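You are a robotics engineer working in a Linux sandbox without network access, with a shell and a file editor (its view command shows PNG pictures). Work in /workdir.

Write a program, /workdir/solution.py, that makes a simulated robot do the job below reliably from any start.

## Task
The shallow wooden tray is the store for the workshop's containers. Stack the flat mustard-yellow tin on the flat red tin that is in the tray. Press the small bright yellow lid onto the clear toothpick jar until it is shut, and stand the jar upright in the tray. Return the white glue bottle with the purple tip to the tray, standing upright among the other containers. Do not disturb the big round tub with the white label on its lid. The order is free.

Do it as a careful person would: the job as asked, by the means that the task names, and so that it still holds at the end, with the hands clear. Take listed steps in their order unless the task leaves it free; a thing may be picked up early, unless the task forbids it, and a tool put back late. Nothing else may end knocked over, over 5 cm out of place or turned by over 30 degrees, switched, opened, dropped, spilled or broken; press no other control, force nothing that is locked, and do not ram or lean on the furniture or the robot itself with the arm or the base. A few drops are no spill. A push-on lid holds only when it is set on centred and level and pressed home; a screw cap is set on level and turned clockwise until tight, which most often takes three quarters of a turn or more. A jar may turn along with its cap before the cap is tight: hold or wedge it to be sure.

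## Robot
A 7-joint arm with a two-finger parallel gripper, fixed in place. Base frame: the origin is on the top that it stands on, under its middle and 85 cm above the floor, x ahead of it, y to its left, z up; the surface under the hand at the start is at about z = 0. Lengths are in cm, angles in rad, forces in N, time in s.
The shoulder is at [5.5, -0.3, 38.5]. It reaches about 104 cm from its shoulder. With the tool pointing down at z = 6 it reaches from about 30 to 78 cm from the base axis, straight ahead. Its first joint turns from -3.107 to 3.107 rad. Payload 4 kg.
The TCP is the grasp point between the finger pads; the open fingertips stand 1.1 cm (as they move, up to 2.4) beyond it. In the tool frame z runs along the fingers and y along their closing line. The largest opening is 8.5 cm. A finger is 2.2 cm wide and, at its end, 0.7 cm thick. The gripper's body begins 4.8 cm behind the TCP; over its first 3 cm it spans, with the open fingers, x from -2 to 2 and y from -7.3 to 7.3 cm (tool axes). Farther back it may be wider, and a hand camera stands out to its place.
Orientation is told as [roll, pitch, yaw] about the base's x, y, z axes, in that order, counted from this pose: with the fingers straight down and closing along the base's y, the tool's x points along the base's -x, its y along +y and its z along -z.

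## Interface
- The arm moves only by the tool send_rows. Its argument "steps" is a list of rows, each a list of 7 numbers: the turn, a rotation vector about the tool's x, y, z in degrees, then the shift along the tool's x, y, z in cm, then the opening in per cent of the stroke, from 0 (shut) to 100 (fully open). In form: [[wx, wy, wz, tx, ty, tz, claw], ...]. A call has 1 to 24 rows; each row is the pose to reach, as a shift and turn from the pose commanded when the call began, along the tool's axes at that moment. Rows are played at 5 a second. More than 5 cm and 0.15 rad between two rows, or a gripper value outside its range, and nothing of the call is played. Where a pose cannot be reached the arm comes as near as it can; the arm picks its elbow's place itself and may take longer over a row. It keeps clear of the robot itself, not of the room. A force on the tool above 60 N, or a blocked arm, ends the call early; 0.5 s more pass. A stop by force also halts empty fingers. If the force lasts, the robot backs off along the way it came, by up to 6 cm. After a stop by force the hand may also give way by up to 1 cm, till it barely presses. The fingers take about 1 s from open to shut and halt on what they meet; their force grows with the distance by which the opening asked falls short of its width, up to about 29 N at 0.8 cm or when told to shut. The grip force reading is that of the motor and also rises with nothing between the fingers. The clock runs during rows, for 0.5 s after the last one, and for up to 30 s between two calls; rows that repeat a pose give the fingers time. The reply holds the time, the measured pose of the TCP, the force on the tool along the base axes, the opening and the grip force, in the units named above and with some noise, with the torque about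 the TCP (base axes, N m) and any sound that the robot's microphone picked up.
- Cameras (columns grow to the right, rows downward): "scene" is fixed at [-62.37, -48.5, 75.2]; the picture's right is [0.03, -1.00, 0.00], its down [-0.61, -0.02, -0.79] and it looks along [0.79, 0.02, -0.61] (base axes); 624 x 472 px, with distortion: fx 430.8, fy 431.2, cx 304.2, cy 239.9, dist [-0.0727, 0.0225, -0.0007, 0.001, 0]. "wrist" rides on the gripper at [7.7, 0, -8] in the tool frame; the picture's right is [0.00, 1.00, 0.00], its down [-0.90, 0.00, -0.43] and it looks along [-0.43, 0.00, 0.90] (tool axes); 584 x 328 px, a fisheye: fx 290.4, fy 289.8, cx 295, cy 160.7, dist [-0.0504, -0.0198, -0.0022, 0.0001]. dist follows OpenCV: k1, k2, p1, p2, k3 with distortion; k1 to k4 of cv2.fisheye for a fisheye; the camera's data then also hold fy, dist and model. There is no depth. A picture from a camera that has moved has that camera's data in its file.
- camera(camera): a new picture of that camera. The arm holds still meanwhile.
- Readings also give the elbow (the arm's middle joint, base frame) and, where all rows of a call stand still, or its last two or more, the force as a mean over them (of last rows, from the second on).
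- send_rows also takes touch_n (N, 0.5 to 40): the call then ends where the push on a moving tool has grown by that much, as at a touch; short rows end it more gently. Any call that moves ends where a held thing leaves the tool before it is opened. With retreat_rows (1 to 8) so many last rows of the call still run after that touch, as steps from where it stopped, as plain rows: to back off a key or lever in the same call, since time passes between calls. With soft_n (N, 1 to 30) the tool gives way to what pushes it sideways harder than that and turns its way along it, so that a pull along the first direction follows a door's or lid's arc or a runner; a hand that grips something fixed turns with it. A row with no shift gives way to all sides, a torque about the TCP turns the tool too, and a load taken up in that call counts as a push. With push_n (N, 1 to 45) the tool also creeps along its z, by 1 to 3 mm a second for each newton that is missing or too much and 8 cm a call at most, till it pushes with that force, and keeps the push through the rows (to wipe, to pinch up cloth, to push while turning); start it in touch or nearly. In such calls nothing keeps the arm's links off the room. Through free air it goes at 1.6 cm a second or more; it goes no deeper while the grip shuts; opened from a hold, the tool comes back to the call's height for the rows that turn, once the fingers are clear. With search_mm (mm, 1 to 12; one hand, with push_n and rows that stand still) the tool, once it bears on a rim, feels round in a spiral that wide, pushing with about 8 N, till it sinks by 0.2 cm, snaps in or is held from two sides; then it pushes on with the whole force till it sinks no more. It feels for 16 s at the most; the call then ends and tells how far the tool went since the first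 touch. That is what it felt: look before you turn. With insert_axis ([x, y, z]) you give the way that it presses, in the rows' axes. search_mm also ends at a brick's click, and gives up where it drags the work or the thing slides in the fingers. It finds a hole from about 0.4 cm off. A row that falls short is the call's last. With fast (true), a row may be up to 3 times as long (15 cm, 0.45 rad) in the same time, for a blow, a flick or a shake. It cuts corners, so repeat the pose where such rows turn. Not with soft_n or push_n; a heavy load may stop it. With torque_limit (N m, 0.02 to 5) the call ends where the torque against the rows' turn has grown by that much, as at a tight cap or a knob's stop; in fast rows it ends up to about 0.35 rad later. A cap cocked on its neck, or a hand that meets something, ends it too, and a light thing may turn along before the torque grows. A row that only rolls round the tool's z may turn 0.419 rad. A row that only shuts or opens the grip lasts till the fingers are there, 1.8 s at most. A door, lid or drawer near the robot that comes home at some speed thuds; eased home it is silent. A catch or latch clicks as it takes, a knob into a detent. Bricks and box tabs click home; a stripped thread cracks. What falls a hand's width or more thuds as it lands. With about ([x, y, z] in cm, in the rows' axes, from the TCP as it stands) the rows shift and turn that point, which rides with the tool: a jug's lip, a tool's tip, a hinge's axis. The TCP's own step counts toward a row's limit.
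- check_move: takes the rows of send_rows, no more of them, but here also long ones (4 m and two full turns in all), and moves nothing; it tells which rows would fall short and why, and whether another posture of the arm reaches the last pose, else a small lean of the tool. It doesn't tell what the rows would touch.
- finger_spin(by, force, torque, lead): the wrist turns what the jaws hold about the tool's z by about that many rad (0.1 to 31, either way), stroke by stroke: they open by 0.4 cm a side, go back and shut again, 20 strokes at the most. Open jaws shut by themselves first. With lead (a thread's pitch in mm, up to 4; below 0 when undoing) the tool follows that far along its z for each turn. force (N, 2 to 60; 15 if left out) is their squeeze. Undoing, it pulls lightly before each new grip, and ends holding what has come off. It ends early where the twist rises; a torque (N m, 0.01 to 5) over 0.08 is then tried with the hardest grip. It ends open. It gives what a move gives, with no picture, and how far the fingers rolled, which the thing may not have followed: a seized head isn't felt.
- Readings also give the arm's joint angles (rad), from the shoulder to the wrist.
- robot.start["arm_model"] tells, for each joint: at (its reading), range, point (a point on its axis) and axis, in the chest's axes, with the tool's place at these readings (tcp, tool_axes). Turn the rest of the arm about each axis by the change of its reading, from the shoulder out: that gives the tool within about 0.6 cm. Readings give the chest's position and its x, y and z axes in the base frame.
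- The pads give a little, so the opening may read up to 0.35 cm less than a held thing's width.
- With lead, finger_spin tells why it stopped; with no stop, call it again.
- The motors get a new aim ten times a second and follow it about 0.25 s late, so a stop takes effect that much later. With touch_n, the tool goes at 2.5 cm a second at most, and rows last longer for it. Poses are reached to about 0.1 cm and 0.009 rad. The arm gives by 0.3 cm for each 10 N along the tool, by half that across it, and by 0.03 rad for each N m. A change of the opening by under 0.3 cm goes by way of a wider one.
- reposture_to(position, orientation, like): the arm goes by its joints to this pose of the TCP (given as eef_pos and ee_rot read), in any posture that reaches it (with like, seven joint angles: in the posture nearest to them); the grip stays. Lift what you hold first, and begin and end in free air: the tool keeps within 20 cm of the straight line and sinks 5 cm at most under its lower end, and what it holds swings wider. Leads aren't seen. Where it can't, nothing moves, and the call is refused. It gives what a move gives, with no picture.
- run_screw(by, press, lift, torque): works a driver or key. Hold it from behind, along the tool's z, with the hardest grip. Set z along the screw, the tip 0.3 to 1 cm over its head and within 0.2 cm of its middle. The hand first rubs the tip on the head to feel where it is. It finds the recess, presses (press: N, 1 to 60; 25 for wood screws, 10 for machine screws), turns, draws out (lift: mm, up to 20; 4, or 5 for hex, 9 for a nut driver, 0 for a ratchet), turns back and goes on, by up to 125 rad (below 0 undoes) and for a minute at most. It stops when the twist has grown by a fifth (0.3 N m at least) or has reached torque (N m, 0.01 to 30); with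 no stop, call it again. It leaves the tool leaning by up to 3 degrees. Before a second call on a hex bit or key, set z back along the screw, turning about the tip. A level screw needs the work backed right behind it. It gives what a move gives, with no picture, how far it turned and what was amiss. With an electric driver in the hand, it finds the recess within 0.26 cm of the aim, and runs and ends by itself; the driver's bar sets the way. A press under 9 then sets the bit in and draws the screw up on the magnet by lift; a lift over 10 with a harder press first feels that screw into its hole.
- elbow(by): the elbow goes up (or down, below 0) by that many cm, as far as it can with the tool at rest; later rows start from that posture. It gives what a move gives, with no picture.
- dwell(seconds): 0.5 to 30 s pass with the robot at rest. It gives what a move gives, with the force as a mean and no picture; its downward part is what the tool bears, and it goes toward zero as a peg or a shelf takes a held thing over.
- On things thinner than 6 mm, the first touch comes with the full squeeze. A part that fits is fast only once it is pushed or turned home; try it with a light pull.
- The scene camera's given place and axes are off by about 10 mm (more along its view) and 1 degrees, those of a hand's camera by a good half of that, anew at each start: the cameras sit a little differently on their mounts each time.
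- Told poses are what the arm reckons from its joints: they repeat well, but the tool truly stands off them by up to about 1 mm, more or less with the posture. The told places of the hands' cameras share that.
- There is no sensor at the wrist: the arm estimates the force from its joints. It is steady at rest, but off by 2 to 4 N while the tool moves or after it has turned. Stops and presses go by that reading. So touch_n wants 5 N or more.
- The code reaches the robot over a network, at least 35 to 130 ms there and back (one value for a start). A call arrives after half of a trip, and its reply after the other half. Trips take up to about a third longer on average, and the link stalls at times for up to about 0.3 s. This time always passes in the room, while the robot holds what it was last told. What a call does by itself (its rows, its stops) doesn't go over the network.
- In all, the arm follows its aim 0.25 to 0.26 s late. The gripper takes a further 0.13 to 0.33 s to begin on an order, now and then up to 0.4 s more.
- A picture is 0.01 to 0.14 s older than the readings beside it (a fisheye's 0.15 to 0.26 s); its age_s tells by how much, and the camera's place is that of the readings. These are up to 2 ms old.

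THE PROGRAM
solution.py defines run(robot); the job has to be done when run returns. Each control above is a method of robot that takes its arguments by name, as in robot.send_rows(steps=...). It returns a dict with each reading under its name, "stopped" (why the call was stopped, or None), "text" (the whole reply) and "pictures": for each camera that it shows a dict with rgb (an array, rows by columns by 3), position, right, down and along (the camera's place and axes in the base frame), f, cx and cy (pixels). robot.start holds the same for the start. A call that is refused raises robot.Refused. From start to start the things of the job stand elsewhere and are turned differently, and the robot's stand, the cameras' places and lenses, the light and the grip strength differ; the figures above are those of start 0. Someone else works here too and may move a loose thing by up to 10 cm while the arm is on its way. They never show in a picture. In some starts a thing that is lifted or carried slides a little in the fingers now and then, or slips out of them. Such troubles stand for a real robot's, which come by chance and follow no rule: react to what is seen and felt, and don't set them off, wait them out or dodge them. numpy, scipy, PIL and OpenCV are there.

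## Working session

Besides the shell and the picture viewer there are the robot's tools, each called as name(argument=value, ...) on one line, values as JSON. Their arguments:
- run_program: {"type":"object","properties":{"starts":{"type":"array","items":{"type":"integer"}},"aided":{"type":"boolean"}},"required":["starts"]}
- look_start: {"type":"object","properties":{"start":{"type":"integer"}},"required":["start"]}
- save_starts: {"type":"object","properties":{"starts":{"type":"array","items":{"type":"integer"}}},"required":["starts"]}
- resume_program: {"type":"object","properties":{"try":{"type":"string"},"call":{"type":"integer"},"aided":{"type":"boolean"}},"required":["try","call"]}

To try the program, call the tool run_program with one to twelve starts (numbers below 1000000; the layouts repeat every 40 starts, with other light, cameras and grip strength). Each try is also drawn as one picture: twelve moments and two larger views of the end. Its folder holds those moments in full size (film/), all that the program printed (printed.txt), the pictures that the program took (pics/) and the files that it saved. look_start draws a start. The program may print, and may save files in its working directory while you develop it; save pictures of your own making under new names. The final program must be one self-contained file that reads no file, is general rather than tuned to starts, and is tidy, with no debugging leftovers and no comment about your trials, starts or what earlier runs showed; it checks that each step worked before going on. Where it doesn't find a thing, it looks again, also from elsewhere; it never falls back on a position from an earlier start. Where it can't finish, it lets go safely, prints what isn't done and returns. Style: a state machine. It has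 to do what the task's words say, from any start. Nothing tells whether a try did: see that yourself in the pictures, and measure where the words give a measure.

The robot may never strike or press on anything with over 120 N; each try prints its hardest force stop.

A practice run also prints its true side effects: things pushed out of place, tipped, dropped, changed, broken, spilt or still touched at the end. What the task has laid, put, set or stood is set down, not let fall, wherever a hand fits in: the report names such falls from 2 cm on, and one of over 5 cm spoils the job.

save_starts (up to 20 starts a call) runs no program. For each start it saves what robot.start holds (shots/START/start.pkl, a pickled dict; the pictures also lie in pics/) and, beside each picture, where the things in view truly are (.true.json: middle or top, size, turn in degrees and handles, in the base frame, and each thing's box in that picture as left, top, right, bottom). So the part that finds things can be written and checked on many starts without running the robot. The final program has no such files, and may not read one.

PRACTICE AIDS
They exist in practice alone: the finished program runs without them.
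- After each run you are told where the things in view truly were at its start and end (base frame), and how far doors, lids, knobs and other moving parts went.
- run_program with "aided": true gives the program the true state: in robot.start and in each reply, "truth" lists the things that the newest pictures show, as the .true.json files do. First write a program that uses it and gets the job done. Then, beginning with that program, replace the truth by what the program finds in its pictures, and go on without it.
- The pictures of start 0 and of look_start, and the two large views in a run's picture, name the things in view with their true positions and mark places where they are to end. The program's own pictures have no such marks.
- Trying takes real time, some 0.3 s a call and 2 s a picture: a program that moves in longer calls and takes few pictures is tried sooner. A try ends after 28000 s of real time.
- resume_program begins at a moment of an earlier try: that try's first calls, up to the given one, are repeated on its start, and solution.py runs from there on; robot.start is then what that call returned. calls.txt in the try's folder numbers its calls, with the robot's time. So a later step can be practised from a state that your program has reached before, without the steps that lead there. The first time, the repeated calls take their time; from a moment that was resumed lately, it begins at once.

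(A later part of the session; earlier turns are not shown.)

```bash
cd /workdir && cat src/p5*.py src/p6*.py
```

```text
# ---------------------------------------------------------------------------
# Planning: grips, places to look from, and routes
# ---------------------------------------------------------------------------

ROLLS = np.radians(np.arange(-150, 151, 10))
LEANS = sorted(np.arange(-9, 17) / 10, key=lambda lean: abs(lean - 0.01))
CAMERA_PLACE, CAMERA_SLANT = np.array([7.7, 0.0, -8.0]), 0.445
CRUISE_HEIGHT = 23.0


class Setback(Exception):
    """A step did not go as planned; the text says what was seen or felt."""


def jaw_opening(width, play=2.2):
    """The opening with which the fingers pass a thing of this width."""
    return min(width + play, FULL_OPEN)


def in_tool(thing, pose):
    return Thing(thing.kind, pose.to_tool(thing.foot), pose.axes.T @ thing.axes)


def in_base(held, pose):
    return Thing(held.kind, pose.to_base(held.foot), pose.axes @ held.axes)


def resting_pose(held, spot, heading, tilt):
    """The tool pose at which the held thing rests on the spot: upright, on its side or upside down."""
    lean = np.arctan2(held.axis[0], -held.axis[2])
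    pose = Pose(spot, heading, lean - np.copysign(tilt, lean))
    thing = in_base(held, pose)
    return pose.shifted(spot - (at_height(thing.middle, thing.points[:, 2].min()) if tilt else thing.foot))


def roomiest(world, poses, openings, rise, skip, roll):
    """The pose with the best mix of room, spare reach (also 'rise' higher) and little turning; and its cost."""
    reach = np.array([min(reach_margin(pose), reach_margin(pose.shifted(rise * UP))) for pose in poses])
    poses, reach = [pose for pose, margin in zip(poses, reach) if margin > 0], reach[reach > 0]
    if not poses:
        return None, np.inf
    room = np.minimum(*[world.room(placed(poses, hand_points(opening)), skip) for opening in openings])
    awkward = np.array([0.05 * (abs(pose.roll - roll) + abs(pose.roll)) + pose.skew for pose in poses])
    cost = (np.interp(room, [0.15, 0.7, 1.5, 4.0], [3.0, 0.8, 0.3, 0.0]) + np.interp(reach, [0, 1.5], [0.2, 0.0])
            + awkward + np.where(room < 0.15, np.inf, 0.0))
    return (poses[np.argmin(cost)], cost.min()) if np.isfinite(cost.min()) else (None, np.inf)


def grip_pose(world, thing, handle, heading, lean):
    """The pose that has the handle between the pads and the hand off the ground, or None."""
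    pose = Pose(thing.along(handle.height), heading, lean)
    pose = pose.shifted((handle.bite - fingertip(handle.width)) * pose.axes[:, 2])
    rise = max(0.25 - hand_height(world, pose, handle.width), 0.0)
    return pose.shifted(rise * UP) if rise < 0.6 else None


def hand_height(world, pose, opening):
    """How far the hand's lowest point is over the ground."""
    return pose.to_base(hand_points(opening))[:, 2].min() - world.ground(pose.p)


def hover_rise(thing, pose, opening):
    """How far above a grip pose the fingers are clear of the thing's top."""
    return max(thing.points[:, 2].max() + 1.5 - pose.to_base(hand_points(opening))[:, 2].min(), 2.0)


@dataclass(frozen=True)
class Move:
    """Take a thing by this handle, and put it on the spot with this tilt. home: that is where it belongs."""
    kind: Kind
    handle: Handle
    opening: float
    spot: np.ndarray
    tilt: float
    home: bool
    grip: Pose = None


def plan_placing(world, move, held, roll):
    """The best tool pose for putting the held thing on its spot, and its cost."""
    poses = [resting_pose(held, move.spot, azimuth(move.spot) + r, move.tilt) for r in ROLLS]
    opened = held.to_local(hand_points(move.opening))
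    short = max(0.2 - hand_height(world, poses[0], move.handle.width), 0.0)
    if short > (0.05 if move.home else 1.2) or least_gap(opened, Thing(held.kind, 0 * UP).prisms(opened[:, :2])) < 0.2:
        return None, np.inf
    poses = [pose.shifted(short * UP) for pose in poses]
    rise = hover_rise(in_base(held, poses[0]), poses[0], move.opening)
    skip = (LID, JAR) if move.home and move.kind is LID else (move.kind,)
    pose, cost = roomiest(world, poses, (move.handle.width, move.opening), rise, skip, roll)
    return pose, cost + short + 0.3 * abs(poses[0].lean)


def handles(thing):
    """Where the thing can be gripped, each with a cost: a lying thing is best held near its middle."""
    if thing.tilt < 0.6 or not thing.kind.waists:
        return [(thing.kind.handle, 0.0)]
    width = round(np.ptp(thing.shape(thing.kind.parts[-1]) @ level(bearing(thing.axis) + np.pi / 2)), 1)
    choices = [Handle(height, width, 1.2) for height in thing.kind.waists] + [thing.kind.handle]
    return [(handle, 0.12 * abs(handle.height - thing.kind.waists[0])) for handle in choices]


def plan_move(world, thing, spots, roll, home=False, tilt=0.0):
    """The best way to put the thing on one of these spots, or None."""
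    if np.sin(thing.tilt) < 0.2:
        fans = [azimuth(thing.middle) + ROLLS]
    else:
        fans = [bearing(thing.axis) + side + np.array([0.0]) for side in (0, np.pi)]
    best, best_cost = None, np.inf
    for (play, play_cost), (handle, handle_cost), lean, headings in product(((2.2, 0.0), (1.2, 1.5)), handles(thing), LEANS, fans):
        least = play_cost + handle_cost + 0.7 * abs(lean)
        if least >= best_cost:
            continue
        opening = jaw_opening(handle.width, play)
        poses = [pose for pose in (grip_pose(world, thing, handle, heading, lean) for heading in headings) if pose]
        rise = poses and hover_rise(thing, poses[0], opening)
        grip, grip_cost = roomiest(world, poses, (handle.width, opening), rise, (thing.kind,), roll)
        for order, spot in enumerate(spots):
            move, cost = Move(thing.kind, handle, opening, spot, tilt, home, grip), least + grip_cost + 0.1 * order
            if cost < best_cost:
                cost += plan_placing(world, move, in_tool(thing, grip), grip.roll)[1]
            if cost < best_cost:
                best, best_cost = move, cost
    return best


def view_pose(target, distance, heading, lean, aside=0.12):
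    """The tool pose from which the wrist camera sees target, 'aside' rad above the picture's middle."""
    sight = np.array([-np.sin(CAMERA_SLANT - aside), 0.0, np.cos(CAMERA_SLANT - aside)])
    return Pose(target - tool_axes(heading, lean) @ (CAMERA_PLACE + distance * sight), heading, lean)


def plan_view_pose(world, target, distance, heading, opening, subject=None):
    """A free pose with a clear sight of target, as near to the wished distance and heading as can be."""
    lowest = 2.5 if subject is None or world.knows(subject) else subject.height + 2.0
    choices = sorted(((abs(spin) + 1.5 * abs(lean) + 0.1 * extra, spin, lean, extra)
                      for spin in np.radians(np.arange(-180, 180, 20)) for lean in LEANS[:20] for extra in (0, 5, 11)))
    for sight_needed, (_, spin, lean, extra) in product((1.5, -np.inf), choices):
        pose = view_pose(target, distance + extra, heading + spin, lean)
        if reach_margin(pose) > 0.5 and pose.skew < 0.35:
            points = pose.to_base(hand_points(opening))
            sight = np.linspace(target, pose.to_base(CAMERA_PLACE), 12)[2:]
            if points[:, 2].min() > lowest and world.room(points) > 2.0 and world.room(sight, (subject,)) > sight_needed:
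                return pose
    raise Setback("there is no free place to look from")


def plan_preview(world, target, final, held, width):
    """A pose near the final one, turned alike, from which target is seen past the held thing; or None."""
    for distance in np.arange(12.0, 26.0):
        pose = view_pose(target, distance, final.heading, final.lean, aside=0.25)
        points = pose.to_base(np.vstack([hand_points(width), held.points]))
        if pose.p[2] > final.p[2] + 1.2 and reach_margin(pose) > 0 and world.room(points, (held.kind,)) > 1.2:
            return pose
    return None


def overhead(world, final, held, width):
    """The pose over the final one at which the load is still above its neighbours."""
    points = placed([final], np.vstack([hand_points(width), held.points]))
    return final.shifted(max(world.lift_needed(points, (held.kind,))[0], HEADROOM) * UP)


def course(start, roll, goal, bulge, step, staged):
    """Evenly spaced poses from start to goal, in a line that bows out by bulge. staged: roll with the hand upright."""
    shift = goal.p - start.p
    stages = np.array([(roll, start.lean)] + ([(roll, 0), (goal.roll, 0)] if staged else []) + [(goal.roll, goal.lean)])
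    run = np.append(0, np.cumsum(np.linalg.norm(np.diff(stages, axis=0), axis=1) + 1e-6))
    length = np.linalg.norm(shift[:2]) + 1.2 * np.linalg.norm(bulge)
    share = np.linspace(0, 1, int(max(length / step, run[-1] / 0.08)) + 2)
    places = start.p + np.outer(share, shift) + np.outer(np.sin(np.pi / 2 * np.minimum(1, 3 * np.minimum(share, 1 - share))), bulge)
    rolls, leans = (np.interp(share * run[-1], run, values) for values in stages.T)
    return [Pose(p, azimuth(p) + r, lean) for p, r, lean in zip(places, rolls, leans)]


def raised(world, poses, shape, step, cruise, skip):
    """The poses at heights that clear everything: at cruise height, or as low as can be without one."""
    points, z = placed(poses, shape), np.array([pose.p[2] for pose in poses])
    need = z + np.maximum(world.lift_needed(points, skip), HEADROOM - points[..., 2].min(-1))
    need = ndimage.maximum_filter1d(need, 3, mode="nearest")
    need[[0, -1]] = np.maximum(need, z)[[0, -1]]
    slope = step * np.abs(np.subtract.outer(np.arange(len(z)), np.arange(len(z))))
    if cruise is not None:
        need = np.max([need, z, np.minimum(cruise, np.minimum(z[0] + 1.2 * slope[0], z[-1] + 1.2 * slope[-1]))], axis=0)
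    return [replace(pose, p=at_height(pose.p, height)) for pose, height in zip(poses, np.max(need - slope, axis=1))]


def drop_risk(world, held, poses):
    """How much harm a slip could do along the way: it grows with the height, and near the worktop's edge."""
    points = placed(poses, held.points)
    return np.sum(1 + 1.2 * np.maximum(points[..., 2].min(1) - HEADROOM, 0) + 0.7 * world.off_worktop(points.mean(1)))


def plan_route(world, start, roll, goal, opening, held=None):
    """Poses from start to goal: well above everything with an empty hand, low and round things with a load."""
    shape = np.vstack([hand_points(opening)] + ([held.points] if held else []))
    step, skip = (1.5, (held.kind,)) if held else (3.0, ())
    least_reach = min(reach_margin(start), 0.0) - 0.3
    aside = level(bearing(goal.p - start.p) + np.pi / 2)
    bows = [size * aside for size in ((0, 5, -5, 9, -9, 13, -13, 20, -20) if apart(start.p, goal.p) > 12 else (0,))]
    detours = [size * level(angle) for size in (6, 14) for angle in np.arange(8) * np.pi / 4]
    skewed = np.sin(min(max(abs(roll), abs(goal.roll)), np.pi / 2)) * max(abs(start.lean), abs(goal.lean)) > 0.25
    stagings = (False,) if held and in_base(held, start).tilt < 0.6 else (skewed, not skewed)

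    for bulges, cruise, staged in product((bows, detours), (None,) if held else (CRUISE_HEIGHT, 0.0), stagings):
        routes = (raised(world, course(start, roll, goal, bulge, step, staged), shape, step, cruise, skip) for bulge in bulges)
        routes = (poses for poses in routes if min(reach_margin(pose) for pose in poses[1:]) > least_reach)
        best = min(routes, key=lambda poses: drop_risk(world, held, poses), default=None) if held else next(routes, None)
        if best:
            corners = [start] + best + [goal]
            return [pose for a, b in zip(corners, corners[1:]) for pose in straight(a, b, 1.5 * step)]
    raise Setback("there is no clear route")


# ---------------------------------------------------------------------------
# The arm, its fingers and its cameras
# ---------------------------------------------------------------------------

SCATTER = 0.035  # how far a move ends from its aim, along each axis


class Arm:
    def __init__(self, robot):
        self.robot = robot
        self.reading = robot.start
        self.aim, self.aim_axes = tool_of(robot.start)  # the pose last commanded; rows count from it
        self.doubt = 0.0                                # variance of self.aim
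        self.claw = 100.0
        self.mount = np.zeros(6)
        self.sounds = ""

    @property
    def pose(self):
        return pose_of(self.reading)

    @property
    def roll(self):
        """The pose's roll, on the side to which the wrist is wound."""
        joints = self.reading["joint angles"]
        roll, wound = self.pose.roll, joints[4] + joints[6]
        return roll + 2 * np.pi * np.sign(wound) * (abs(roll - wound) > np.pi)

    @property
    def twisted(self):
        """Whether the forearm has wound round farther than the hand's lean calls for."""
        joints = np.abs(self.reading["joint angles"])
        return joints[4] > 1.5 + 2 * self.pose.skew or max(joints[2], joints[4], joints[6]) > 2.95

    @property
    def width(self):
        return float(np.clip(round(self.reading["gripper_width"], 1), 0.0, FULL_OPEN))

    def send(self, rows, **options):
        try:
            self.reading = self.robot.send_rows(steps=[[*map(float, row), self.claw] for row in rows], **options)
        except self.robot.Refused as refusal:
            raise Setback(f"a move was refused: {refusal}")
        self.sounds += str(self.reading.get("heard") or "")
        if np.any(rows) or self.reading["stopped"]:
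            self.track(np.asarray(rows[-1]))
        return self.reading["stopped"]

    def track(self, row):
        """Reckon the commanded pose from the last row and from the pose reached, which scatters round it."""
        aim, aim_axes = self.aim + self.aim_axes @ row[3:], self.aim_axes @ turn(np.radians(row[:3]))
        p, axes = tool_of(self.reading)
        off, twist = p - aim, turn_of(axes @ aim_axes.T)
        lost = self.reading["stopped"] or np.linalg.norm(off) > 0.3 or np.linalg.norm(twist) > 0.02
        self.doubt += 1.0 if lost else 1e-4 + (0.003 * np.linalg.norm(row[3:])) ** 2
        gain = self.doubt / (self.doubt + SCATTER ** 2)
        self.aim, self.aim_axes = aim + gain * off, turn(gain * twist) @ aim_axes
        self.doubt = 1.0 if lost else self.doubt * (1 - gain)

    def follow(self, poses, touch=None):
        """Go through the poses. With touch (N), stop at such a push and return True."""
        goal = poses[-1]
        poses = [pose for a, b in zip([self.pose, *poses], poses) for pose in straight(a, b, 4.0)]
        poses += [] if touch else [goal, goal]
        size = 10 if not touch and max(pose.skew for pose in poses) > 0.15 else 24
        for first in range(0, len(poses), size):
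            batch = poses[first:first + size]
            if not touch:
                self.raise_elbow()
            stopped = self.send(self.rows(batch), **({"touch_n": touch} if touch else {}))
            if stopped and touch and "left the tool" not in stopped:
                return True
            if stopped:
                raise Setback(stopped)
            if np.linalg.norm(self.pose.p - batch[-1].p) > 3.0:
                raise Setback("the arm fell short of a pose")
        return False

    def raise_elbow(self):
        """The elbow wanders sideways as the hand turns; bring it back up, away from the wall."""
        stray = arm_joints(self.pose)[1] - self.reading["elbow"]
        if np.linalg.norm(stray) > 13.0 and stray[2] > 1.0 and self.pose.p[2] > 12.0:
            self.shift_posture(self.robot.elbow, by=float(stray[2]))

    def untwist(self, pose):
        """Go to this pose, which is in free air, in the arm's plain posture."""
        orientation = Rotation.from_matrix(pose.axes @ FINGERS_DOWN).as_euler("xyz")
        self.shift_posture(self.robot.reposture_to, position=pose.p.tolist(), orientation=orientation.tolist(),
                           like=[float(azimuth(pose.p)), 0.4, 0.0, 1.6, 0.0, 1.1, float(pose.roll)])

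    def shift_posture(self, control, **arguments):
        try:
            self.reading = control(**arguments)
        except self.robot.Refused as refusal:
            raise Setback(f"a change of posture was refused: {refusal}")
        (self.aim, self.aim_axes), self.doubt = tool_of(self.reading), 1.0
        if self.reading["stopped"]:
            raise Setback(self.reading["stopped"])

    def rows(self, poses):
        return [[*np.degrees(turn_of(self.aim_axes.T @ pose.axes)), *(pose.p - self.aim) @ self.aim_axes] for pose in poses]

    def slide(self, goal, step=2.0, touch=None):
        return self.follow(straight(self.pose, goal, step), touch)

    def feel_in(self):
        """Bear lightly on a rim and feel round in a spiral till the held thing sinks in."""
        self.send(np.zeros((3, 6)), push_n=6.0, search_mm=4.0, insert_axis=[*map(float, -UP @ self.aim_axes)])
        self.aim, self.doubt = self.pose.p, 1.0

    def rise(self, height):
        """Go up by this much, drawing in or out a little where the reach asks for it."""
        start = self.pose
        goals = [start.shifted(height * UP + out * level(azimuth(start.p))) for out in (0, -0.5, 0.5, -1, 1, -2, 2, -4, 4)]
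        self.slide(next((goal for goal in goals if reach_margin(goal) > -0.2), goals[0]), step=1.5)

    def grip(self, opening):
        self.claw = 100.0 * opening / FULL_OPEN
        self.send(np.zeros((3, 6)))

    @property
    def holding(self):
        """Whether something keeps the fingers from shutting as far as they are told."""
        return self.width > self.claw * FULL_OPEN / 100.0 + 0.4

    def wait(self, seconds):
        self.reading = self.robot.dwell(seconds=seconds)

    def look(self):
        return self.wrist_view(self.robot.camera(camera="wrist")["pictures"]["wrist"])

    def look_from_afar(self):
        return View(self.robot.camera(camera="scene")["pictures"]["scene"], np.zeros(6))

    def wrist_view(self, picture):
        p, axes = tool_of(self.reading)
        fingers = [p + np.array(list(product(*box))) @ axes.T for box in hand_boxes(self.width)[:6]]
        return View(picture, self.mount).past(fingers)
```

```bash
cd /workdir && cat src/p7*.py
```

```text
# ---------------------------------------------------------------------------
# The job, as a state machine
# ---------------------------------------------------------------------------

class State(Enum):
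    SURVEY = auto()    # find the tray and the things, and calibrate the wrist camera
    CHOOSE = auto()    # pick the next move
    APPROACH = auto()  # look closely, and bring the open fingers round the thing
    GRASP = auto()     # shut the fingers, see how the thing sits in them, and lift it
    CARRY = auto()     # take it to just over its place, watching it on the way
    SET_DOWN = auto()  # lower it till it touches, and let go
    PRESS = auto()     # press the lid home
    INSPECT = auto()   # see where and how the thing now stands
    RECOVER = auto()   # after a setback: free the hand safely
    REVIEW = auto()    # look over the tray and all that is near it
    LEAVE = auto()     # take the hand away
    DONE = auto()


STEPS = {TIN: "the mustard tin is not stacked on the red tin",
         LID: "the lid is not shut on the jar",
         SHUT_JAR: "the shut jar does not stand in the tray",
         BOTTLE: "the glue bottle does not stand in the tray"}
BASES = {TIN: RED_TIN, LID: JAR}
MOST_TRIES, MOST_SURVEYS, MOST_SETBACKS = 14, 6, 40
GOOD_MATCH = 0.6
SQUEEZE = 1.2  # shutting this far past a thing's width gives the full grip
TOUCH = 6.0
PRESS_FORCES = (15.0, 22.0, 28.0)


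class Job:
    def __init__(self, robot):
        self.arm = Arm(robot)
        self.world = World()
        self.things = self.world.things
        self.tries = Counter()
        self.surveyed = False
        self.shaken = False    # something has fallen or been bumped since the last review
        self.reviewed = False  # nothing has been handled since the last review
        self.fallen = set()    # kinds that slipped and have not been set down since
        self.subject = None    # the kind of thing being worked on
        self.move = None
        self.held = None       # the thing in the fingers, in the tool frame
        self.held_seen = None  # the same, as the wrist camera makes it out from so close
        self.slid = 0.0        # how far it has slid since it was gripped
        self.final = None      # the tool pose at which the held thing rests on its place

    def run(self):
        state = State.SURVEY
        while state is not State.DONE:
            try:
                state = getattr(self, state.name.lower())()
            except Setback as setback:
                print(f"{state.name.lower()}: {setback}")
                self.tries[Setback] += 1
                state = (State.DONE if state is State.LEAVE else
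                         State.RECOVER if self.tries[Setback] < MOST_SETBACKS else State.LEAVE)
        for kind in self.pending():
            print(f"Not done: {STEPS[kind]}.")

    # -- What is done, and what belongs where --------------------------------

    def pending(self):
        return [kind for kind in STEPS if not self.is_done(kind)]

    def is_done(self, kind):
        if kind is LID:
            return SHUT_JAR in self.things
        if not self.world.knows(kind) or kind in self.fallen or (self.held and self.held.kind is kind):
            return False
        thing = self.things[kind]
        if kind is TIN:
            top = self.destination(TIN)
            return thing.upright and top is not None and np.linalg.norm(thing.foot - top) < 0.8
        return thing.upright and self.world.inside_tray(thing.foot) > 1.8 and abs(thing.foot[2] - TRAY_FLOOR) < 0.3

    def destination(self, kind):
        """Where the thing's foot belongs, or None."""
        if kind in BASES:
            base = self.things.get(BASES[kind])
            return base.along(base.kind.height) if base and base.upright else None
        return self.world.tray_spot(kind, [other for other in (SHUT_JAR, BOTTLE) if other is not kind and not self.is_done(other)])

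    def plan(self, thing):
        """Straight to its place if that can be; else to a handier place first; else a neighbour out of its way."""
        world, roll, spot = self.world, self.arm.roll, self.destination(thing.kind)
        handy = thing.upright and not (thing.kind is LID and thing.foot[2] > 0)
        move = plan_move(world, thing, [spot], roll, home=True) if handy and spot is not None else None
        if move is None and spot is not None:
            for tilt in (0.0, np.pi / 2, np.pi):
                if move is None and tilt < thing.tilt + 0.6:
                    move = plan_move(world, thing, world.free_spots(thing), roll, tilt=tilt)
        for other in sorted(self.things.values(), key=lambda other: apart(other.middle, thing.middle)):
            in_the_way = apart(other.middle, thing.middle) < 16 or world.inside_tray(other.foot) > 0
            if move is None and other is not thing and other.kind in STEPS and world.knows(other.kind) and in_the_way:
                move = plan_move(world, other, world.free_spots(other), roll)
        return move

    # -- Moving and looking --------------------------------------------------

    def travel(self, goal):
        arm = self.arm
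        if arm.twisted and self.surveyed and not self.held:
            arm.rise(max(30.0 - arm.pose.p[2], 0.5))
            hub = at_height(self.things[TRAY].foot, 36.0)
            arm.untwist(Pose(hub, azimuth(hub)))
        arm.follow(plan_route(self.world, arm.pose, arm.roll, goal, arm.width, self.held))
        if np.linalg.norm(arm.pose.p - goal.p) > 0.4:
            arm.slide(goal)

    def look_at(self, target, distance, heading, subject=None):
        self.travel(plan_view_pose(self.world, target, distance, heading, self.arm.width, subject))
        return self.arm.look()

    def supports(self, kind):
        """The heights on which a thing may stand, each with a test of whether it is over that support."""
        world = self.world
        yield TRAY_FLOOR, lambda thing: world.inside_tray(thing.foot) > 0
        if kind not in (TUB, RED_TIN):
            yield 0.0, lambda thing: world.inside_tray(thing.foot) < -TRAY_WALL
        base = self.things.get(BASES.get(kind))
        if base:
            yield base.along(base.kind.height)[2], lambda thing: apart(thing.foot, base.foot) < base.kind.radius

    def recognise(self, kind, views, near=None):
        """The thing as these views show it, or None. With near, it may lie anyhow about that place."""
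        known = self.things.get(kind)
        place = known.mark if near is None and known else near
        if place is not None:
            views = [view.past(self.world.in_front(view, kind, place)) for view in views]
        matches = [refit(known, sliding(known), views)] if self.world.knows(kind) else []
        if best_of(matches)[1] < 0.8:
            matches += [find_standing(kind, views, height, over) for height, over in self.supports(kind)]
        if best_of(matches)[1] < 0.75 and near is not None and kind in STEPS:
            thing, match = find_fallen(kind, views, near)
            matches += [(self.settled(thing), match - 0.1)] if thing else []
        thing, match = best_of(matches)
        return thing if match > GOOD_MATCH else None

    def settled(self, thing):
        """The thing brought to rest on its support, and level where a picture cannot tell its small tilt."""
        if thing.tilt < (0.8 if thing.kind is LID else 0.12):
            thing = thing.stood(thing.middle - thing.kind.height / 2 * UP)
        elif thing.tilt > 2.75:
            thing = Thing(thing.kind, thing.middle + thing.kind.height / 2 * UP, FINGERS_DOWN)
        gaps = [thing.points[:, 2].min() - height for height, over in self.supports(thing.kind) if over(thing)]
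        return replace(thing, foot=thing.foot - next((gap for gap in gaps if abs(gap) < 0.8), 0.0) * UP)

    def notice_changes(self, view):
        """Follow loose things that this view shows to stand elsewhere than they did; returns whether any do."""
        changed = False
        for kind, thing in list(self.things.items()):
            if kind.handle and kind is not self.subject and thing.upright and view.shows(view.project(thing.mark), 15)[0]:
                seen = self.recognise(kind, [view])
                if seen and 0.6 + 0.03 * np.linalg.norm(thing.mark - view.origin) < apart(seen.foot, thing.foot) < 14:
                    print(f"The {kind.name} stands {apart(seen.foot, thing.foot):.0f} cm from where it was.")
                    self.world.note(seen)
                    changed = True
        return changed

    def examine(self, kind, place):
        """Look closely from two or three sides for the thing near this place, and note it if it is there."""
        roll = np.clip(self.arm.roll, -1.2, 1.2)
        views = [self.look_at(place, 24, azimuth(place) + roll, kind)]
        for turned in (1.1, 2.4):
            views.append(self.look_at(place, 20, azimuth(place) + roll - np.copysign(turned, roll), kind))
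            thing = self.recognise(kind, views, place)
            if thing:
                self.world.note(thing)
                self.notice_changes(views[0])
                return True
        return False

    def search(self, kind):
        """Look for the thing from high over its last place and over the worktop, and examine what may be it."""
        self.world.unsure.add(kind)
        tray, known = self.things[TRAY], self.things.get(kind)
        places = [tray.to_base([u, v, 0]) for u, v in ((0, 0), (0, 26), (0, -26), (12, 0), (-12, 0))]
        examined = []
        for place in ([at_height(known.middle, 0)] if known else []) + places:
            view = self.look_at(place, 42, self.arm.pose.heading)
            for spot in self.sightings(kind, view):
                if all(apart(spot, other) > 4 for other in examined):
                    examined.append(spot)
                    if self.examine(kind, spot):
                        return True
        return False

    def sightings(self, kind, view):
        """Places where the view shows something of the thing's colour."""
        thing, match = best_of(find_standing(kind, [view], height, over) for height, over in self.supports(kind))
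        spots = [thing.mark] if match > 0.4 else []
        if kind in STEPS:
            spots += [place for part in kind.clues for _, place in list(glimpses(view, part))[:2]]
        return [spot for spot in spots if self.world.off_worktop(spot[None])[0] < 25]

    def watch_load(self, view):
        """Follow the held thing if the view shows it to have slid in the fingers; returns whether it has."""
        arm, view = self.arm, view.whole()
        before = in_base(self.held_seen, arm.pose)
        if not arm.holding:
            raise Setback(f"the {before.kind.name} has left the fingers")
        thing, match = refit(before, FLOATING, [view], 0.4)
        drift = np.subtract(*[view.project(each.shape(each.kind.parts[0])) for each in (thing, before)])
        if match > 0.45 and np.linalg.norm(drift, axis=1).mean() < (2.5 if thing.kind is LID else 7.0):
            return False
        thing, match = find_slid(before, self.move.handle, arm.pose, view)
        if match < 0.4 and self.move.home:
            raise Setback(f"the {before.kind.name} is not seen in the fingers as it was")
        if match < 0.4:
            return False
        seen, held = in_tool(thing, arm.pose), self.held
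        shift = np.linalg.norm(seen.middle - self.held_seen.middle)
        print(f"The {held.kind.name} has slid by {shift:.1f} cm in the fingers.")
        self.held = Thing(held.kind, held.foot + seen.foot - self.held_seen.foot, seen.axes @ self.held_seen.axes.T @ held.axes)
        self.held_seen, self.slid = seen, self.slid + max(shift, 0.2)
        return True

    def let_go(self, thing):
        self.world.note(thing)
        self.held = None
        self.arm.grip(self.move.opening)
        self.arm.rise(hover_rise(thing, self.arm.pose, self.move.opening))

    # -- States --------------------------------------------------------------

    def survey(self):
        arm, world = self.arm, self.world
        self.tries[State.SURVEY] += 1
        tray, match = best_of(find_standing(TRAY, [view]) for view in (arm.look_from_afar(), arm.look()))
        if match < 0.25:
            arm.slide(replace(arm.pose.shifted(3 * UP), heading=arm.pose.heading - 0.8 * np.sign(arm.roll)))
            raise Setback("the tray is not in sight")

        side = np.sign(arm.roll)
        centre = tray.along(TRAY.height)
        self.travel(Pose(at_height(centre, max(arm.pose.p[2], 30.0)), azimuth(centre) + np.clip(arm.roll, -2.6, 2.6)))
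        views = [self.look_at(centre, 42, azimuth(centre) + side * roll) for roll in (1.5, 0.0, -1.5)]
        tray, _ = find_standing(TRAY, views, allowed=lambda thing: apart(thing.foot, centre) < 12)
        if tray is None:
            raise Setback("the tray is not seen from above")
        (tray,), _ = fit([tray], [TURNING], views, (2.0, 1.0, 0.5, 0.25), arm.mount)
        world.note(tray)
        map_worktop(world, views)
        for kind in (TUB, RED_TIN, TIN, LID, JAR, BOTTLE):
            thing = self.recognise(kind, views) or next(filter(None, (self.recognise(kind, [view]) for view in views)), None)
            if thing:
                world.note(thing)
        for kind in (BOTTLE, TUB, RED_TIN, TIN, LID, JAR):
            if not world.knows(kind):
                self.search(kind)
        if not world.knows(TUB) or not world.knows(RED_TIN):
            raise Setback("the containers in the tray are not seen")

        red = self.things[RED_TIN].mark
        views += [self.look_at(red, 22, azimuth(red) + side * roll) for roll in (-1.4, 0.0, 1.4)]
        things = [self.things[kind] for kind in (TRAY, RED_TIN, TUB, TIN, LID) if world.knows(kind)]
        for thing in fit(things, [sliding(thing) for thing in things], views, (0.8, 0.4, 0.2, 0.12), arm.mount)[0]:
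            world.note(thing)
        map_litter(world, views)
        self.surveyed = True
        return State.CHOOSE

    def choose(self):
        if self.shaken:
            return State.REVIEW
        for kind in self.pending():
            if self.tries[kind] >= MOST_TRIES or (kind is SHUT_JAR and kind not in self.things):
                continue
            self.tries[kind] += 1
            missing = [needed for needed in (kind, BASES.get(kind)) if needed and not self.world.knows(needed)]
            if missing:
                self.tries[kind] += 2
                self.subject = missing[0]
                return State.INSPECT
            self.move = self.plan(self.things[kind])
            if self.move:
                self.subject, self.reviewed = self.move.kind, False
                return State.APPROACH
            print(f"choose: no way is found to move the {kind.name}")
        return State.LEAVE if self.reviewed else State.REVIEW

    def approach(self):
        arm, move = self.arm, self.move
        believed = self.things[move.kind]
        arm.grip(move.opening)

        def check(view, allowance):
            thing = self.recognise(move.kind, [view])
            if thing is None:
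                self.world.unsure.add(move.kind)
                raise Setback(f"the {move.kind.name} is not seen where it was")
            self.world.note(thing)
            shift = thing.along(move.handle.height) - believed.along(move.handle.height)
            if np.linalg.norm(shift) > allowance:
                raise Setback(f"the {move.kind.name} is {np.linalg.norm(shift):.1f} cm from where it was")
            return move.grip.shifted(shift)

        view = self.look_at(believed.mark, 24, move.grip.heading, move.kind)
        if self.notice_changes(view):
            return State.CHOOSE
        grip = check(view, 1.5)
        rise = hover_rise(believed, move.grip, move.opening)
        steep = view_pose(self.things[move.kind].mark, 14, grip.heading, grip.lean, aside=0.25)
        if (move.home and move.kind is LID and reach_margin(steep) > 0
                and self.world.room(steep.to_base(hand_points(move.opening))) > 1):
            self.travel(steep)
            grip = check(arm.look(), 1.8)
            self.travel(grip.shifted(rise * UP))
            if self.recognise(LID, [arm.look()]) is None:
                raise Setback("the lid is not seen where it was")
        else:
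            self.travel(grip.shifted(rise * UP))
            grip = check(arm.look(), 1.8)
        arm.slide(grip.shifted(rise * UP))
        if arm.slide(grip, step=0.5, touch=TOUCH + 2):
            self.shaken = True
            raise Setback(f"the fingers met something on the way down to the {move.kind.name}")
        return State.GRASP

    def grasp(self):
        arm, move = self.arm, self.move
        thing = self.things[move.kind]
        before, match = refit(thing, FLOATING, [arm.look().whole()], 0.6)
        if thing.upright and (match < 0.4 or abs(arm.pose.to_tool(before.along(move.handle.height))[1]) > 0.7):
            raise Setback(f"the {move.kind.name} is not between the fingers")
        arm.grip(move.handle.width - SQUEEZE)
        if abs(arm.width - move.handle.width) > 0.6:
            raise Setback(f"the fingers shut to {arm.width} cm on the {move.kind.name}")
        arm.wait(0.5)
        pose = arm.pose
        after, _ = refit(before, FLOATING, [arm.look().whole()], 0.7)
        pushed = pose.axes[:, 1] * (pose.axes[:, 1] @ (after.foot - before.foot))
        self.held, self.held_seen = in_tool(replace(thing, foot=thing.foot + pushed), pose), in_tool(after, pose)
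        self.slid, self.tries[State.CARRY] = 0.0, 0
        arm.slide(pose.shifted(HEADROOM * UP), step=0.5)
        return State.CARRY

    def carry(self):
        arm, world, move = self.arm, self.world, self.move
        self.tries[State.CARRY] += 1
        self.final, _ = plan_placing(world, move, self.held, arm.roll)
        if self.final is None or self.tries[State.CARRY] > 8:
            raise Setback(f"no way is found to set the {move.kind.name} down")
        base = self.things.get(BASES.get(move.kind)) if move.home else None
        preview = base and plan_preview(world, base.along(0.7 * base.kind.height), self.final, self.held, arm.width)
        goal = preview or overhead(world, self.final, self.held, arm.width)

        route = plan_route(world, arm.pose, arm.roll, goal, arm.width, self.held)
        for leg in np.array_split(route, 1 + len(route) // 13):
            arm.follow(list(leg))
            view = arm.look()
            if self.watch_load(view):
                if move.home and (move.kind is LID or (self.slid > 1.0 and apart(arm.pose.p, goal.p) > 10)):
                    raise Setback(f"the {move.kind.name} needs a fresh grip")
                return State.CARRY

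        carried = in_base(self.held, arm.pose)
        view = view.past([carried.shape(part) for part in carried.kind.parts])
        if base:
            seen = self.recognise(base.kind, [view])
            if seen is None:
                world.unsure.add(base.kind)
                raise Setback(f"the {base.kind.name} is not seen where it was")
            world.note(seen)
            self.move = replace(move, spot=self.destination(move.kind))
            if apart(seen.foot, base.foot) > 1.0:
                return State.CARRY
            self.final = self.final.shifted(self.move.spot - move.spot)
            self.travel(overhead(world, self.final, self.held, arm.width))
        elif self.notice_changes(view) and world.floor_gap(move.spot[None], move.kind)[0] < 1.0:
            raise Setback(f"the place for the {move.kind.name} is no longer free")
        return State.PRESS if base and move.kind is LID else State.SET_DOWN

    def set_down(self):
        arm, move, final = self.arm, self.move, self.final
        spare = max(hand_height(self.world, final, arm.width) - 0.2, 0.0)
        near, lowest = final.shifted(1.0 * UP), final.shifted(-min(spare, 1.0 if move.home else 7.0) * UP)
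        touched = arm.follow(straight(arm.pose, near, 0.5) + straight(near, lowest, 0.2), TOUCH)
        if arm.pose.p[2] > final.p[2] + 0.6:
            self.watch_load(arm.look())
            if in_base(self.held, arm.pose).points[:, 2].min() > move.spot[2] + (0.6 if move.home else 1.5):
                self.world.litter = np.vstack([self.world.litter, move.spot])
                self.shaken = True
                raise Setback(f"the {move.kind.name} met something on the way down")
        if move.home and not touched:
            raise Setback(f"the {move.kind.name} did not touch down at the expected height")
        thing = in_base(self.held, arm.pose)
        self.fallen.discard(move.kind)
        self.let_go(thing if move.tilt else thing.stood(at_height(thing.foot, move.spot[2])))
        return State.INSPECT

    def press(self):
        arm, jar, rim = self.arm, self.things[JAR], self.final

        def entered():
            return arm.pose.p[2] < rim.p[2] - 0.45

        arm.sounds = ""
        arm.slide(rim.shifted(0.5 * UP), step=0.5)
        if not arm.slide(rim.shifted(-1.3 * UP), step=0.08, touch=TOUCH - 1):
            raise Setback("the lid met no jar")
        if not entered():
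            arm.feel_in()
        if not entered():
            arm.slide(rim.shifted(HEADROOM * UP), step=0.5)
            raise Setback("the lid does not go onto the jar")
        for force in PRESS_FORCES:
            if "snap" not in arm.sounds:
                arm.slide(arm.pose.shifted(-1.3 * UP), step=0.1, touch=force)
        foot = at_height(in_base(self.held, arm.pose).foot, jar.foot[2])
        del self.things[JAR], self.things[LID]
        self.subject = SHUT_JAR
        self.let_go(Thing(SHUT_JAR, foot))
        return State.INSPECT

    def inspect(self):
        kind, world = self.subject, self.world
        if (world.knows(kind) and self.examine(kind, self.things[kind].mark)) or self.search(kind):
            return State.CHOOSE
        print(f"inspect: the {kind.name} is not found")
        if kind is SHUT_JAR and self.search(JAR):
            print("The jar is open.")
            self.things[LID] = replace(self.things.pop(SHUT_JAR), kind=LID)
            world.unsure.add(LID)
        return State.CHOOSE

    def recover(self):
        arm, world = self.arm, self.world
        if not self.surveyed:
            return State.SURVEY if self.tries[State.SURVEY] < MOST_SURVEYS else State.LEAVE
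        if self.held and arm.holding:
            carried = in_base(self.held, arm.pose)
            for tilt, spot in product((0.0, np.pi / 2, np.pi), world.spot_under(carried) + world.free_spots(carried)):
                self.move, self.tries[State.CARRY] = replace(self.move, spot=spot, tilt=tilt, home=False), 0
                if plan_placing(world, self.move, self.held, arm.roll)[0]:
                    return State.CARRY
            return State.LEAVE
        if self.held:
            lost = in_base(self.held, arm.pose)
            world.note(lost.stood(at_height(lost.foot, world.ground(lost.foot))))
            world.unsure.add(lost.kind)
            self.fallen.add(lost.kind)
            self.held, self.shaken = None, True
        if self.move:
            arm.grip(max(arm.width, self.move.opening))
        arm.rise(float(np.clip(CRUISE_HEIGHT - arm.pose.p[2], 0.5, 12)))
        return State.INSPECT if self.subject else State.CHOOSE

    def review(self):
        self.shaken, self.reviewed = False, True
        centre, side = self.things[TRAY].along(TRAY.height), np.copysign(1.0, self.arm.roll)
        views = [self.look_at(centre, 32, azimuth(centre) + side * roll) for roll in (1.2, 0.0, -1.2)]
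        for kind in (BOTTLE, SHUT_JAR, JAR, LID, TIN, RED_TIN):
            if not self.world.knows(kind) or (kind is RED_TIN and self.is_done(TIN)):
                continue
            mark = self.things[kind].mark
            showing = [view for view in views if view.shows(view.project(mark), 15)[0]]
            thing = showing and self.recognise(kind, showing)
            if thing:
                self.world.note(thing)
            elif showing and not self.examine(kind, mark):
                self.world.unsure.add(kind)
        return State.CHOOSE

    def leave(self):
        arm = self.arm
        if self.held and arm.holding:
            arm.slide(arm.pose.shifted(-max(hand_height(self.world, arm.pose, arm.width) - 0.3, 0) * UP), step=0.3, touch=TOUCH)
            self.fallen.add(self.held.kind)
            self.let_go(in_base(self.held, arm.pose))
        arm.rise(max(30.0 - arm.pose.p[2], 0.5))
        return State.DONE


def run(robot):
    Job(robot).run()
```

```bash
cd /workdir && cat src/dev.py sim.py summ.py lg.sh ed.py build.py; nproc
```

```text
# ---- development harness (not part of the final program) ----
import pickle as _pk, builtins as _b, time as _time
_LOG=open('log.txt','w'); _SHOTS=[]; _TRUTH={}; _CUR={}; _OLD={}
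np.set_printoptions(precision=2,suppress=True,linewidth=220)
_NAMES={'parts tray':TRAY,'wood filler tub':TUB,'stain tin':RED_TIN,'wax tin':TIN,'toothpick jar':JAR,'toothpick jar lid':LID,'glue bottle':BOTTLE}
def log(*a): _b.print(*a,file=_LOG,flush=True)
def print(*a): log('!!',*a); _b.print(*a)
def _truth(r):
    for t in r.get('truth',[]):
        if 'centre' in t and t['name'] in _NAMES: _TRUTH[_NAMES[t['name']]]=t
class _Robot:
    def __init__(s,r): s.r=r; s.start=r.start; s.Refused=r.Refused; s.n=0; s.last=r.start; _truth(r.start)
    def send_rows(s,**k):
        r=s.last=s.r.send_rows(**k); s.n+=1
        log(f"   #{s.n} t{r['clock']:.0f} n{len(k['steps'])} tch{k.get('touch_n') or k.get('search_mm') and 'SEARCH'} p{np.array(r['eef_pos'])} l{pose_of(r).lean:.2f} r{pose_of(r).roll:.2f} F{r['ft_force']} w{r['gripper_width']} f{r['finger_force']:.0f} q{np.array(r['joint angles'])}",r.get('heard') or '',(r['stopped'] or '')[:90]); return r
    def elbow(s,**k):
        e=s.last['elbow']; r=s.last=s.r.elbow(**k); s.n+=1
        log(f"   #{s.n} t{r['clock']:.0f} ELBOW {k['by']:.1f} {np.array(e)}->{np.array(r['elbow'])} p{np.array(r['eef_pos'])} q{np.array(r['joint angles'])}",r['stopped'] or ''); return r
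    def reposture_to(s,**k):
        r=s.last=s.r.reposture_to(**k); s.n+=1
        log(f"** #{s.n} t{r['clock']:.0f} REPOSTURE p{np.array(r['eef_pos'])} q{np.array(r['joint angles'])}",r['stopped'] or ''); return r
    def dwell(s,**k): s.n+=1; s.last=s.r.dwell(**k); return s.last
    def camera(s,**k):
        r=s.r.camera(**k); s.n+=1; _truth(r); j=_CUR['job']
        t=_TRUTH.get(JAR if j.subject is SHUT_JAR else j.subject)
        log(f"   #{s.n} pic{len(_SHOTS)}",*( [t['centre'],'tilt',t['tilt']] if t else []))
        if t and j.held:
            c=pose_of(s.last).to_tool(np.array(t['centre']))
            if _CUR['state']=='grasp': _CUR['ref']=c
            elif 'ref' in _CUR and np.linalg.norm(c-_CUR['ref'])>0.2: log('** true slide',j.held.kind.name,c-_CUR['ref'],'tilt',t['tilt'])
        for kk,tt in _TRUTH.items():
            o=_OLD.get(kk); _OLD[kk]=tt
            if o and kk is not j.subject and not(j.subject is SHUT_JAR and kk in(JAR,LID)) and np.linalg.norm(np.subtract(o['centre'],tt['centre']))>0.25: log('** moved',kk.name,o['centre'],tt['centre'],tt['tilt'])
        _SHOTS.append(dict(state=_CUR['state'],subject=j.subject and j.subject.name,camera=k['camera'],picture=r['pictures'][k['camera']],truth=r.get('truth'),reading={a:s.last[a] for a in('eef_pos','ee_rot','gripper_width','joint angles')},mount=j.arm.mount.copy(),
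            unsure=[a.name for a in j.world.unsure],world=(j.world.walls,j.world.worktop,j.world.litter) if len(_SHOTS)%10==0 else None,things={a.name:(b.foot,b.axes) for a,b in j.things.items()},held=j.held and (j.held.kind.name,j.held.foot,j.held.axes,j.held_seen and (j.held_seen.foot,j.held_seen.axes)))); return r
def _wrap(name):
    f=getattr(Job,name)
    def g(self):
        _CUR['state']=name; log(name.upper(),self.subject and self.subject.name)
        r=f(self)
        if name=='choose' and r is State.APPROACH: m=self.move; log(f'  move {m.kind.name} h{m.handle.height} w{m.handle.width} o{m.opening:.1f} l{m.grip.lean:.1f} r{m.grip.roll:.2f} -> {m.spot} tilt{m.tilt:.1f} home{m.home}')
        if name in('survey','inspect','approach','carry'):
            o=[]
            for k,t in self.things.items():
                if name=='survey' or k is self.subject and name!='carry' or name=='carry' and k is BASES.get(self.subject):
                    T=_TRUTH.get(JAR if k is SHUT_JAR else k)
                    o.append(f"{k.name} {t.foot} tilt{t.tilt:.2f}"+(f" err{(t.along(3.5) if k is SHUT_JAR else t.middle)[:2]-T['centre'][:2]}" if T else ''))
            log('  =',*o)
            if name=='survey': log('  mount',np.degrees(self.arm.mount[:3]),self.arm.mount[3:])
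        return r
    setattr(Job,name,g)
for _s in State:
    if _s is not State.DONE: _wrap(_s.name.lower())
_rec=Job.recognise
def _recognise(self,kind,views,near=None):
    t=_rec(self,kind,views,near)
    if t is None or kind is self.subject or kind is BASES.get(self.subject): log('      rec',kind.name,len(views),None if t is None else (t.foot,round(float(t.tilt),2),round(float(refit(t,STANDING,views,0.2)[1]),2)))
    return t
Job.recognise=_recognise
def _setup(j,robot): pass
def run(robot):
    j=_CUR['job']=Job(_Robot(robot)); _setup(j,robot)
    try: j.run()
    finally:
        _pk.dump(_SHOTS,open('shots.pkl','wb')); log('END',[k.name for k in j.pending()],round(_time.process_time()),'s cpu',round(j.arm.reading['clock']),'s')
"""kinematic mock: python sim.py mode n"""
import sys,time,pickle,traceback
import lib
from ov import *
WORLDS=pickle.load(open('worlds.pkl','rb'))
class V:
    origin=np.zeros(3)
    def whole(s): return s
    def past(s,x): return s
    def project(s,p): return np.zeros((1,2))
    def shows(s,p,b=0): return [True]
class MockArm(Arm):
    def __init__(s,job,p):
        s.job=job; s.P=p; s.w=8.5; s.claw=100; s.sounds=''; s.dist=0; s.trace=[]; s.worst=9
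    pose=property(lambda s:s.P); roll=property(lambda s:s.P.roll); twisted=False; width=property(lambda s:s.w)
    def follow(s,poses,touch=None):
        j=s.job
        for p in [q for a,b in zip([s.P,*poses],poses) for q in straight(a,b,1.0)]:
            if touch and j.held and j.final and p.p[2]<j.final.p[2]-(0.8 if j.move.kind is LID and j.move.home else 0.1): s.sounds='snap'; s.P=p; return True
            s.P=p; s.trace.append(p)
            if reach_margin(p)<-2.5: raise Setback('the arm fell short of a pose')
        return False
    def grip(s,o):
        j=s.job; s.claw=100*o/8.5; s.w=j.move.handle.width if o<j.move.handle.width else round(o,1)
    def wait(s,t): pass
    def look(s): return V()
class MockJob(Job):
    def __init__(s,name,start):
        lib.Arm=lambda r:None; Job.__init__(s,None); th,s.world.walls,s.world.worktop,s.world.litter=WORLDS[name]
        s.things.update({KINDS[n]:Thing(KINDS[n],*v) for n,v in th.items()}); s.arm=MockArm(s,Pose(at_height(s.things[TRAY].foot,30),azimuth(s.things[TRAY].foot))); s.moves=[]; s.msgs=[]
    def survey(s): s.surveyed=True; return State.CHOOSE
    def recognise(s,kind,views,near=None):
        t=s.things[kind]; return t
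    def notice_changes(s,v): return False
    def sightings(s,k,v): return [s.things[k].mark]
    def watch_load(s,v): return False
    def approach(s):
        m=s.move; s.moves.append(f"{m.kind.name[-3:]}:h{m.handle.height:.0f},l{m.grip.lean:.1f},r{m.grip.roll:.1f}>"+('H' if m.home else f'{m.tilt:.0f}')); return Job.approach(s)
    def let_go(s,t):
        s.moves[-1]+=f'(l{s.arm.pose.lean:.1f},r{s.arm.pose.roll:.1f})'; Job.let_go(s,t)
lib.refit=lambda t,f,v,r=1:(t,1.0)
def surface(t):
    pts=[t.to_base(p.points[::2]) for p in t.kind.parts]
    ring=t.kind.parts[-1].points; 
    if t.kind in (BOTTLE,SHUT_JAR):
        r=ring[60:120:2] if t.kind is BOTTLE else ring[:60:2]
        pts+=[t.to_base(r+[0,0,z]) for z in np.arange(1,9 if t.kind is BOTTLE else 6)]
    return np.vstack(pts)
def scatter(j,kind,rng,intray):
    W=j.world
    for _ in range(3000):
        tray=j.things[TRAY]
        c=tray.to_base([rng.uniform(-13,13),rng.uniform(-9,9),0]) if intray else (tray.to_base([rng.uniform(-14,22),rng.uniform(-42 if kind is BOTTLE else -26,26),0]))
        tilt={LID:rng.choice([0,np.pi/2,np.pi]),TIN:rng.choice([0,0,.5])}.get(kind) if kind in (LID,TIN) else np.pi/2-(rng.uniform(0,.4) if rng.random()<.3 else 0)
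        ax=turn(rng.uniform(0,6.28)*UP)@turn([tilt,0,0]); t=Thing(kind,c-ax[:,2]*kind.height/2,ax)
        t=replace(t,foot=t.foot+(W.ground(c)-t.points[:,2].min())*UP)
        if (W.inside_tray(c)>0)==intray and W.room(surface(t),(kind,))>0.0 and W.off_worktop(c[None])[0]<3 and apart(c,SHOULDER)<85: return t
def trial(name,kind,rng,intray):
    j=MockJob(name,0); T=j.things; lib.print=lambda *a:j.msgs.append(' '.join(map(str,a)))
    if kind:
        order=list(STEPS)
        for k in order[:order.index(kind)]:
            if k is LID: T[SHUT_JAR]=Thing(SHUT_JAR,T.pop(JAR).foot); del T[LID]
            else: T[k]=Thing(k,j.destination(k))
        t=scatter(j,kind,rng,intray)
        if t is None: return None
        T[kind]=t; j.fallen.add(kind); j.start_thing=t; j.start_things=dict(T)
        for k in order[order.index(kind)+1:]: j.tries[k]=99 if k is not SHUT_JAR or kind is not LID else 99
    t0=time.time(); j.run(); j.cpu=time.time()-t0
    j.ok=not j.pending() if not kind else all(j.is_done(k) for k in order[:order.index(kind)+1])
    return j
if __name__=='__main__':
    kind={'tin':TIN,'lid':LID,'jar':SHUT_JAR,'bottle':BOTTLE}.get(sys.argv[1]); intray=sys.argv[2]=='in'; names=list(WORLDS); ok=n=0; cpu=[]; mv=[]
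    for i in (range(int(sys.argv[3])) if len(sys.argv)<5 else map(int,sys.argv[4:])):
        rng=np.random.default_rng(i); j=trial(names[i%len(names)],kind,rng,intray)
        if j is None: continue
        n+=1; ok+=j.ok; cpu.append(j.cpu); mv.append(len(j.moves)); msgs=[m for m in j.msgs if not m.startswith('Not done')]
        if not j.ok or msgs or len(sys.argv)>4:
            t=j.start_thing if kind else None; tr=j.things[TRAY]; sg=np.sign(tr.to_local(j.things[RED_TIN].foot)[0])
            print(i,names[i%len(names)],'OK' if j.ok else 'FAIL',*( [np.round(tr.to_local(t.middle)[:2]*sg,0),f'tilt{t.tilt:.1f} az{np.degrees(wrap(bearing(t.axis)-azimuth(t.middle))):.0f}'] if kind else []),*j.moves[:4],dict(Counter(m[:45] for m in msgs)))
    print(sys.argv[1:3],ok,'/',n,'cpu',np.round([np.mean(cpu),max(cpu)],1),'moves',round(np.mean(mv),1))
import sys,glob,re
for d in sorted(glob.glob(f'/workdir/runs/{sys.argv[1]}_*'),key=lambda d:int(d.split('start')[-1])):
    L=open(d+'/log.txt').read().splitlines(); n=0; out=[]; st=''; pr=0
    for l in L:
        m=re.match(r'\s+#(\d+)',l)
        if m: n=m.group(1)
        if re.match(r'[A-Z_]+ ',l): st=l
        if st.startswith('PRESS') and 'tch' in l and 'tchNone' not in l: pr+=1
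        if l.startswith(('!!','**','END')) : out.append(f'#{n} {l[:130]}')
    print(d.split('/')[-1],f'presses {pr}',out[-1]); 
    for o in out[:-1][:int(sys.argv[2]) if len(sys.argv)>2 else 8]: print('     ',o)
#!/bin/bash
# lg.sh rundir from to
awk -v a=$2 -v b=$3 '/^   #/{n=substr($1,2)+0} n>=a && n<=b' /workdir/runs/$1/log.txt | sed 's/ q\[[^]]*\]//; s/ tchNone//; s/stopped in row \([0-9]*\): the force on the tool changed.*/touch r\1/; s/array//; s/  */ /g' | cut -c1-150
def edit(p,*pairs):
    p='/workdir/src/'+p; s=open(p).read()
    for a,b in pairs:
        assert a in s,(p,a)
        s=s.replace(a,b)
    open(p,'w').write(s)
def between(p,a,b,new):
    p='/workdir/src/'+p; s=open(p).read(); i=s.index(a); j=s.index(b,i) if b else len(s)
    open(p,'w').write(s[:i]+new+s[j:])
import glob,sys
def build(out,extra=(),upto=99):
    parts=[f for f in sorted(glob.glob('/workdir/src/p[0-9]_*.py')) if int(f.split('/p')[-1][0])<=upto]
    open(out,'w').write(''.join(open(f).read() for f in parts+list(extra)))
if __name__=='__main__':
    build('/workdir/lib.py'); build('/workdir/solution.py',sys.argv[1:])
2
```

```bash
cd /workdir && python build.py src/dev.py && (for k in tin lid; do for w in in out; do timeout 280 python sim.py $k $w 16; done; done > /tmp/a.txt 2>&1 &) ; (for k in jar bottle; do for w in in out; do timeout 280 python sim.py $k $w 16; done; done > /tmp/b.txt 2>&1 &); sleep 1; echo started
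```

```text
started
```

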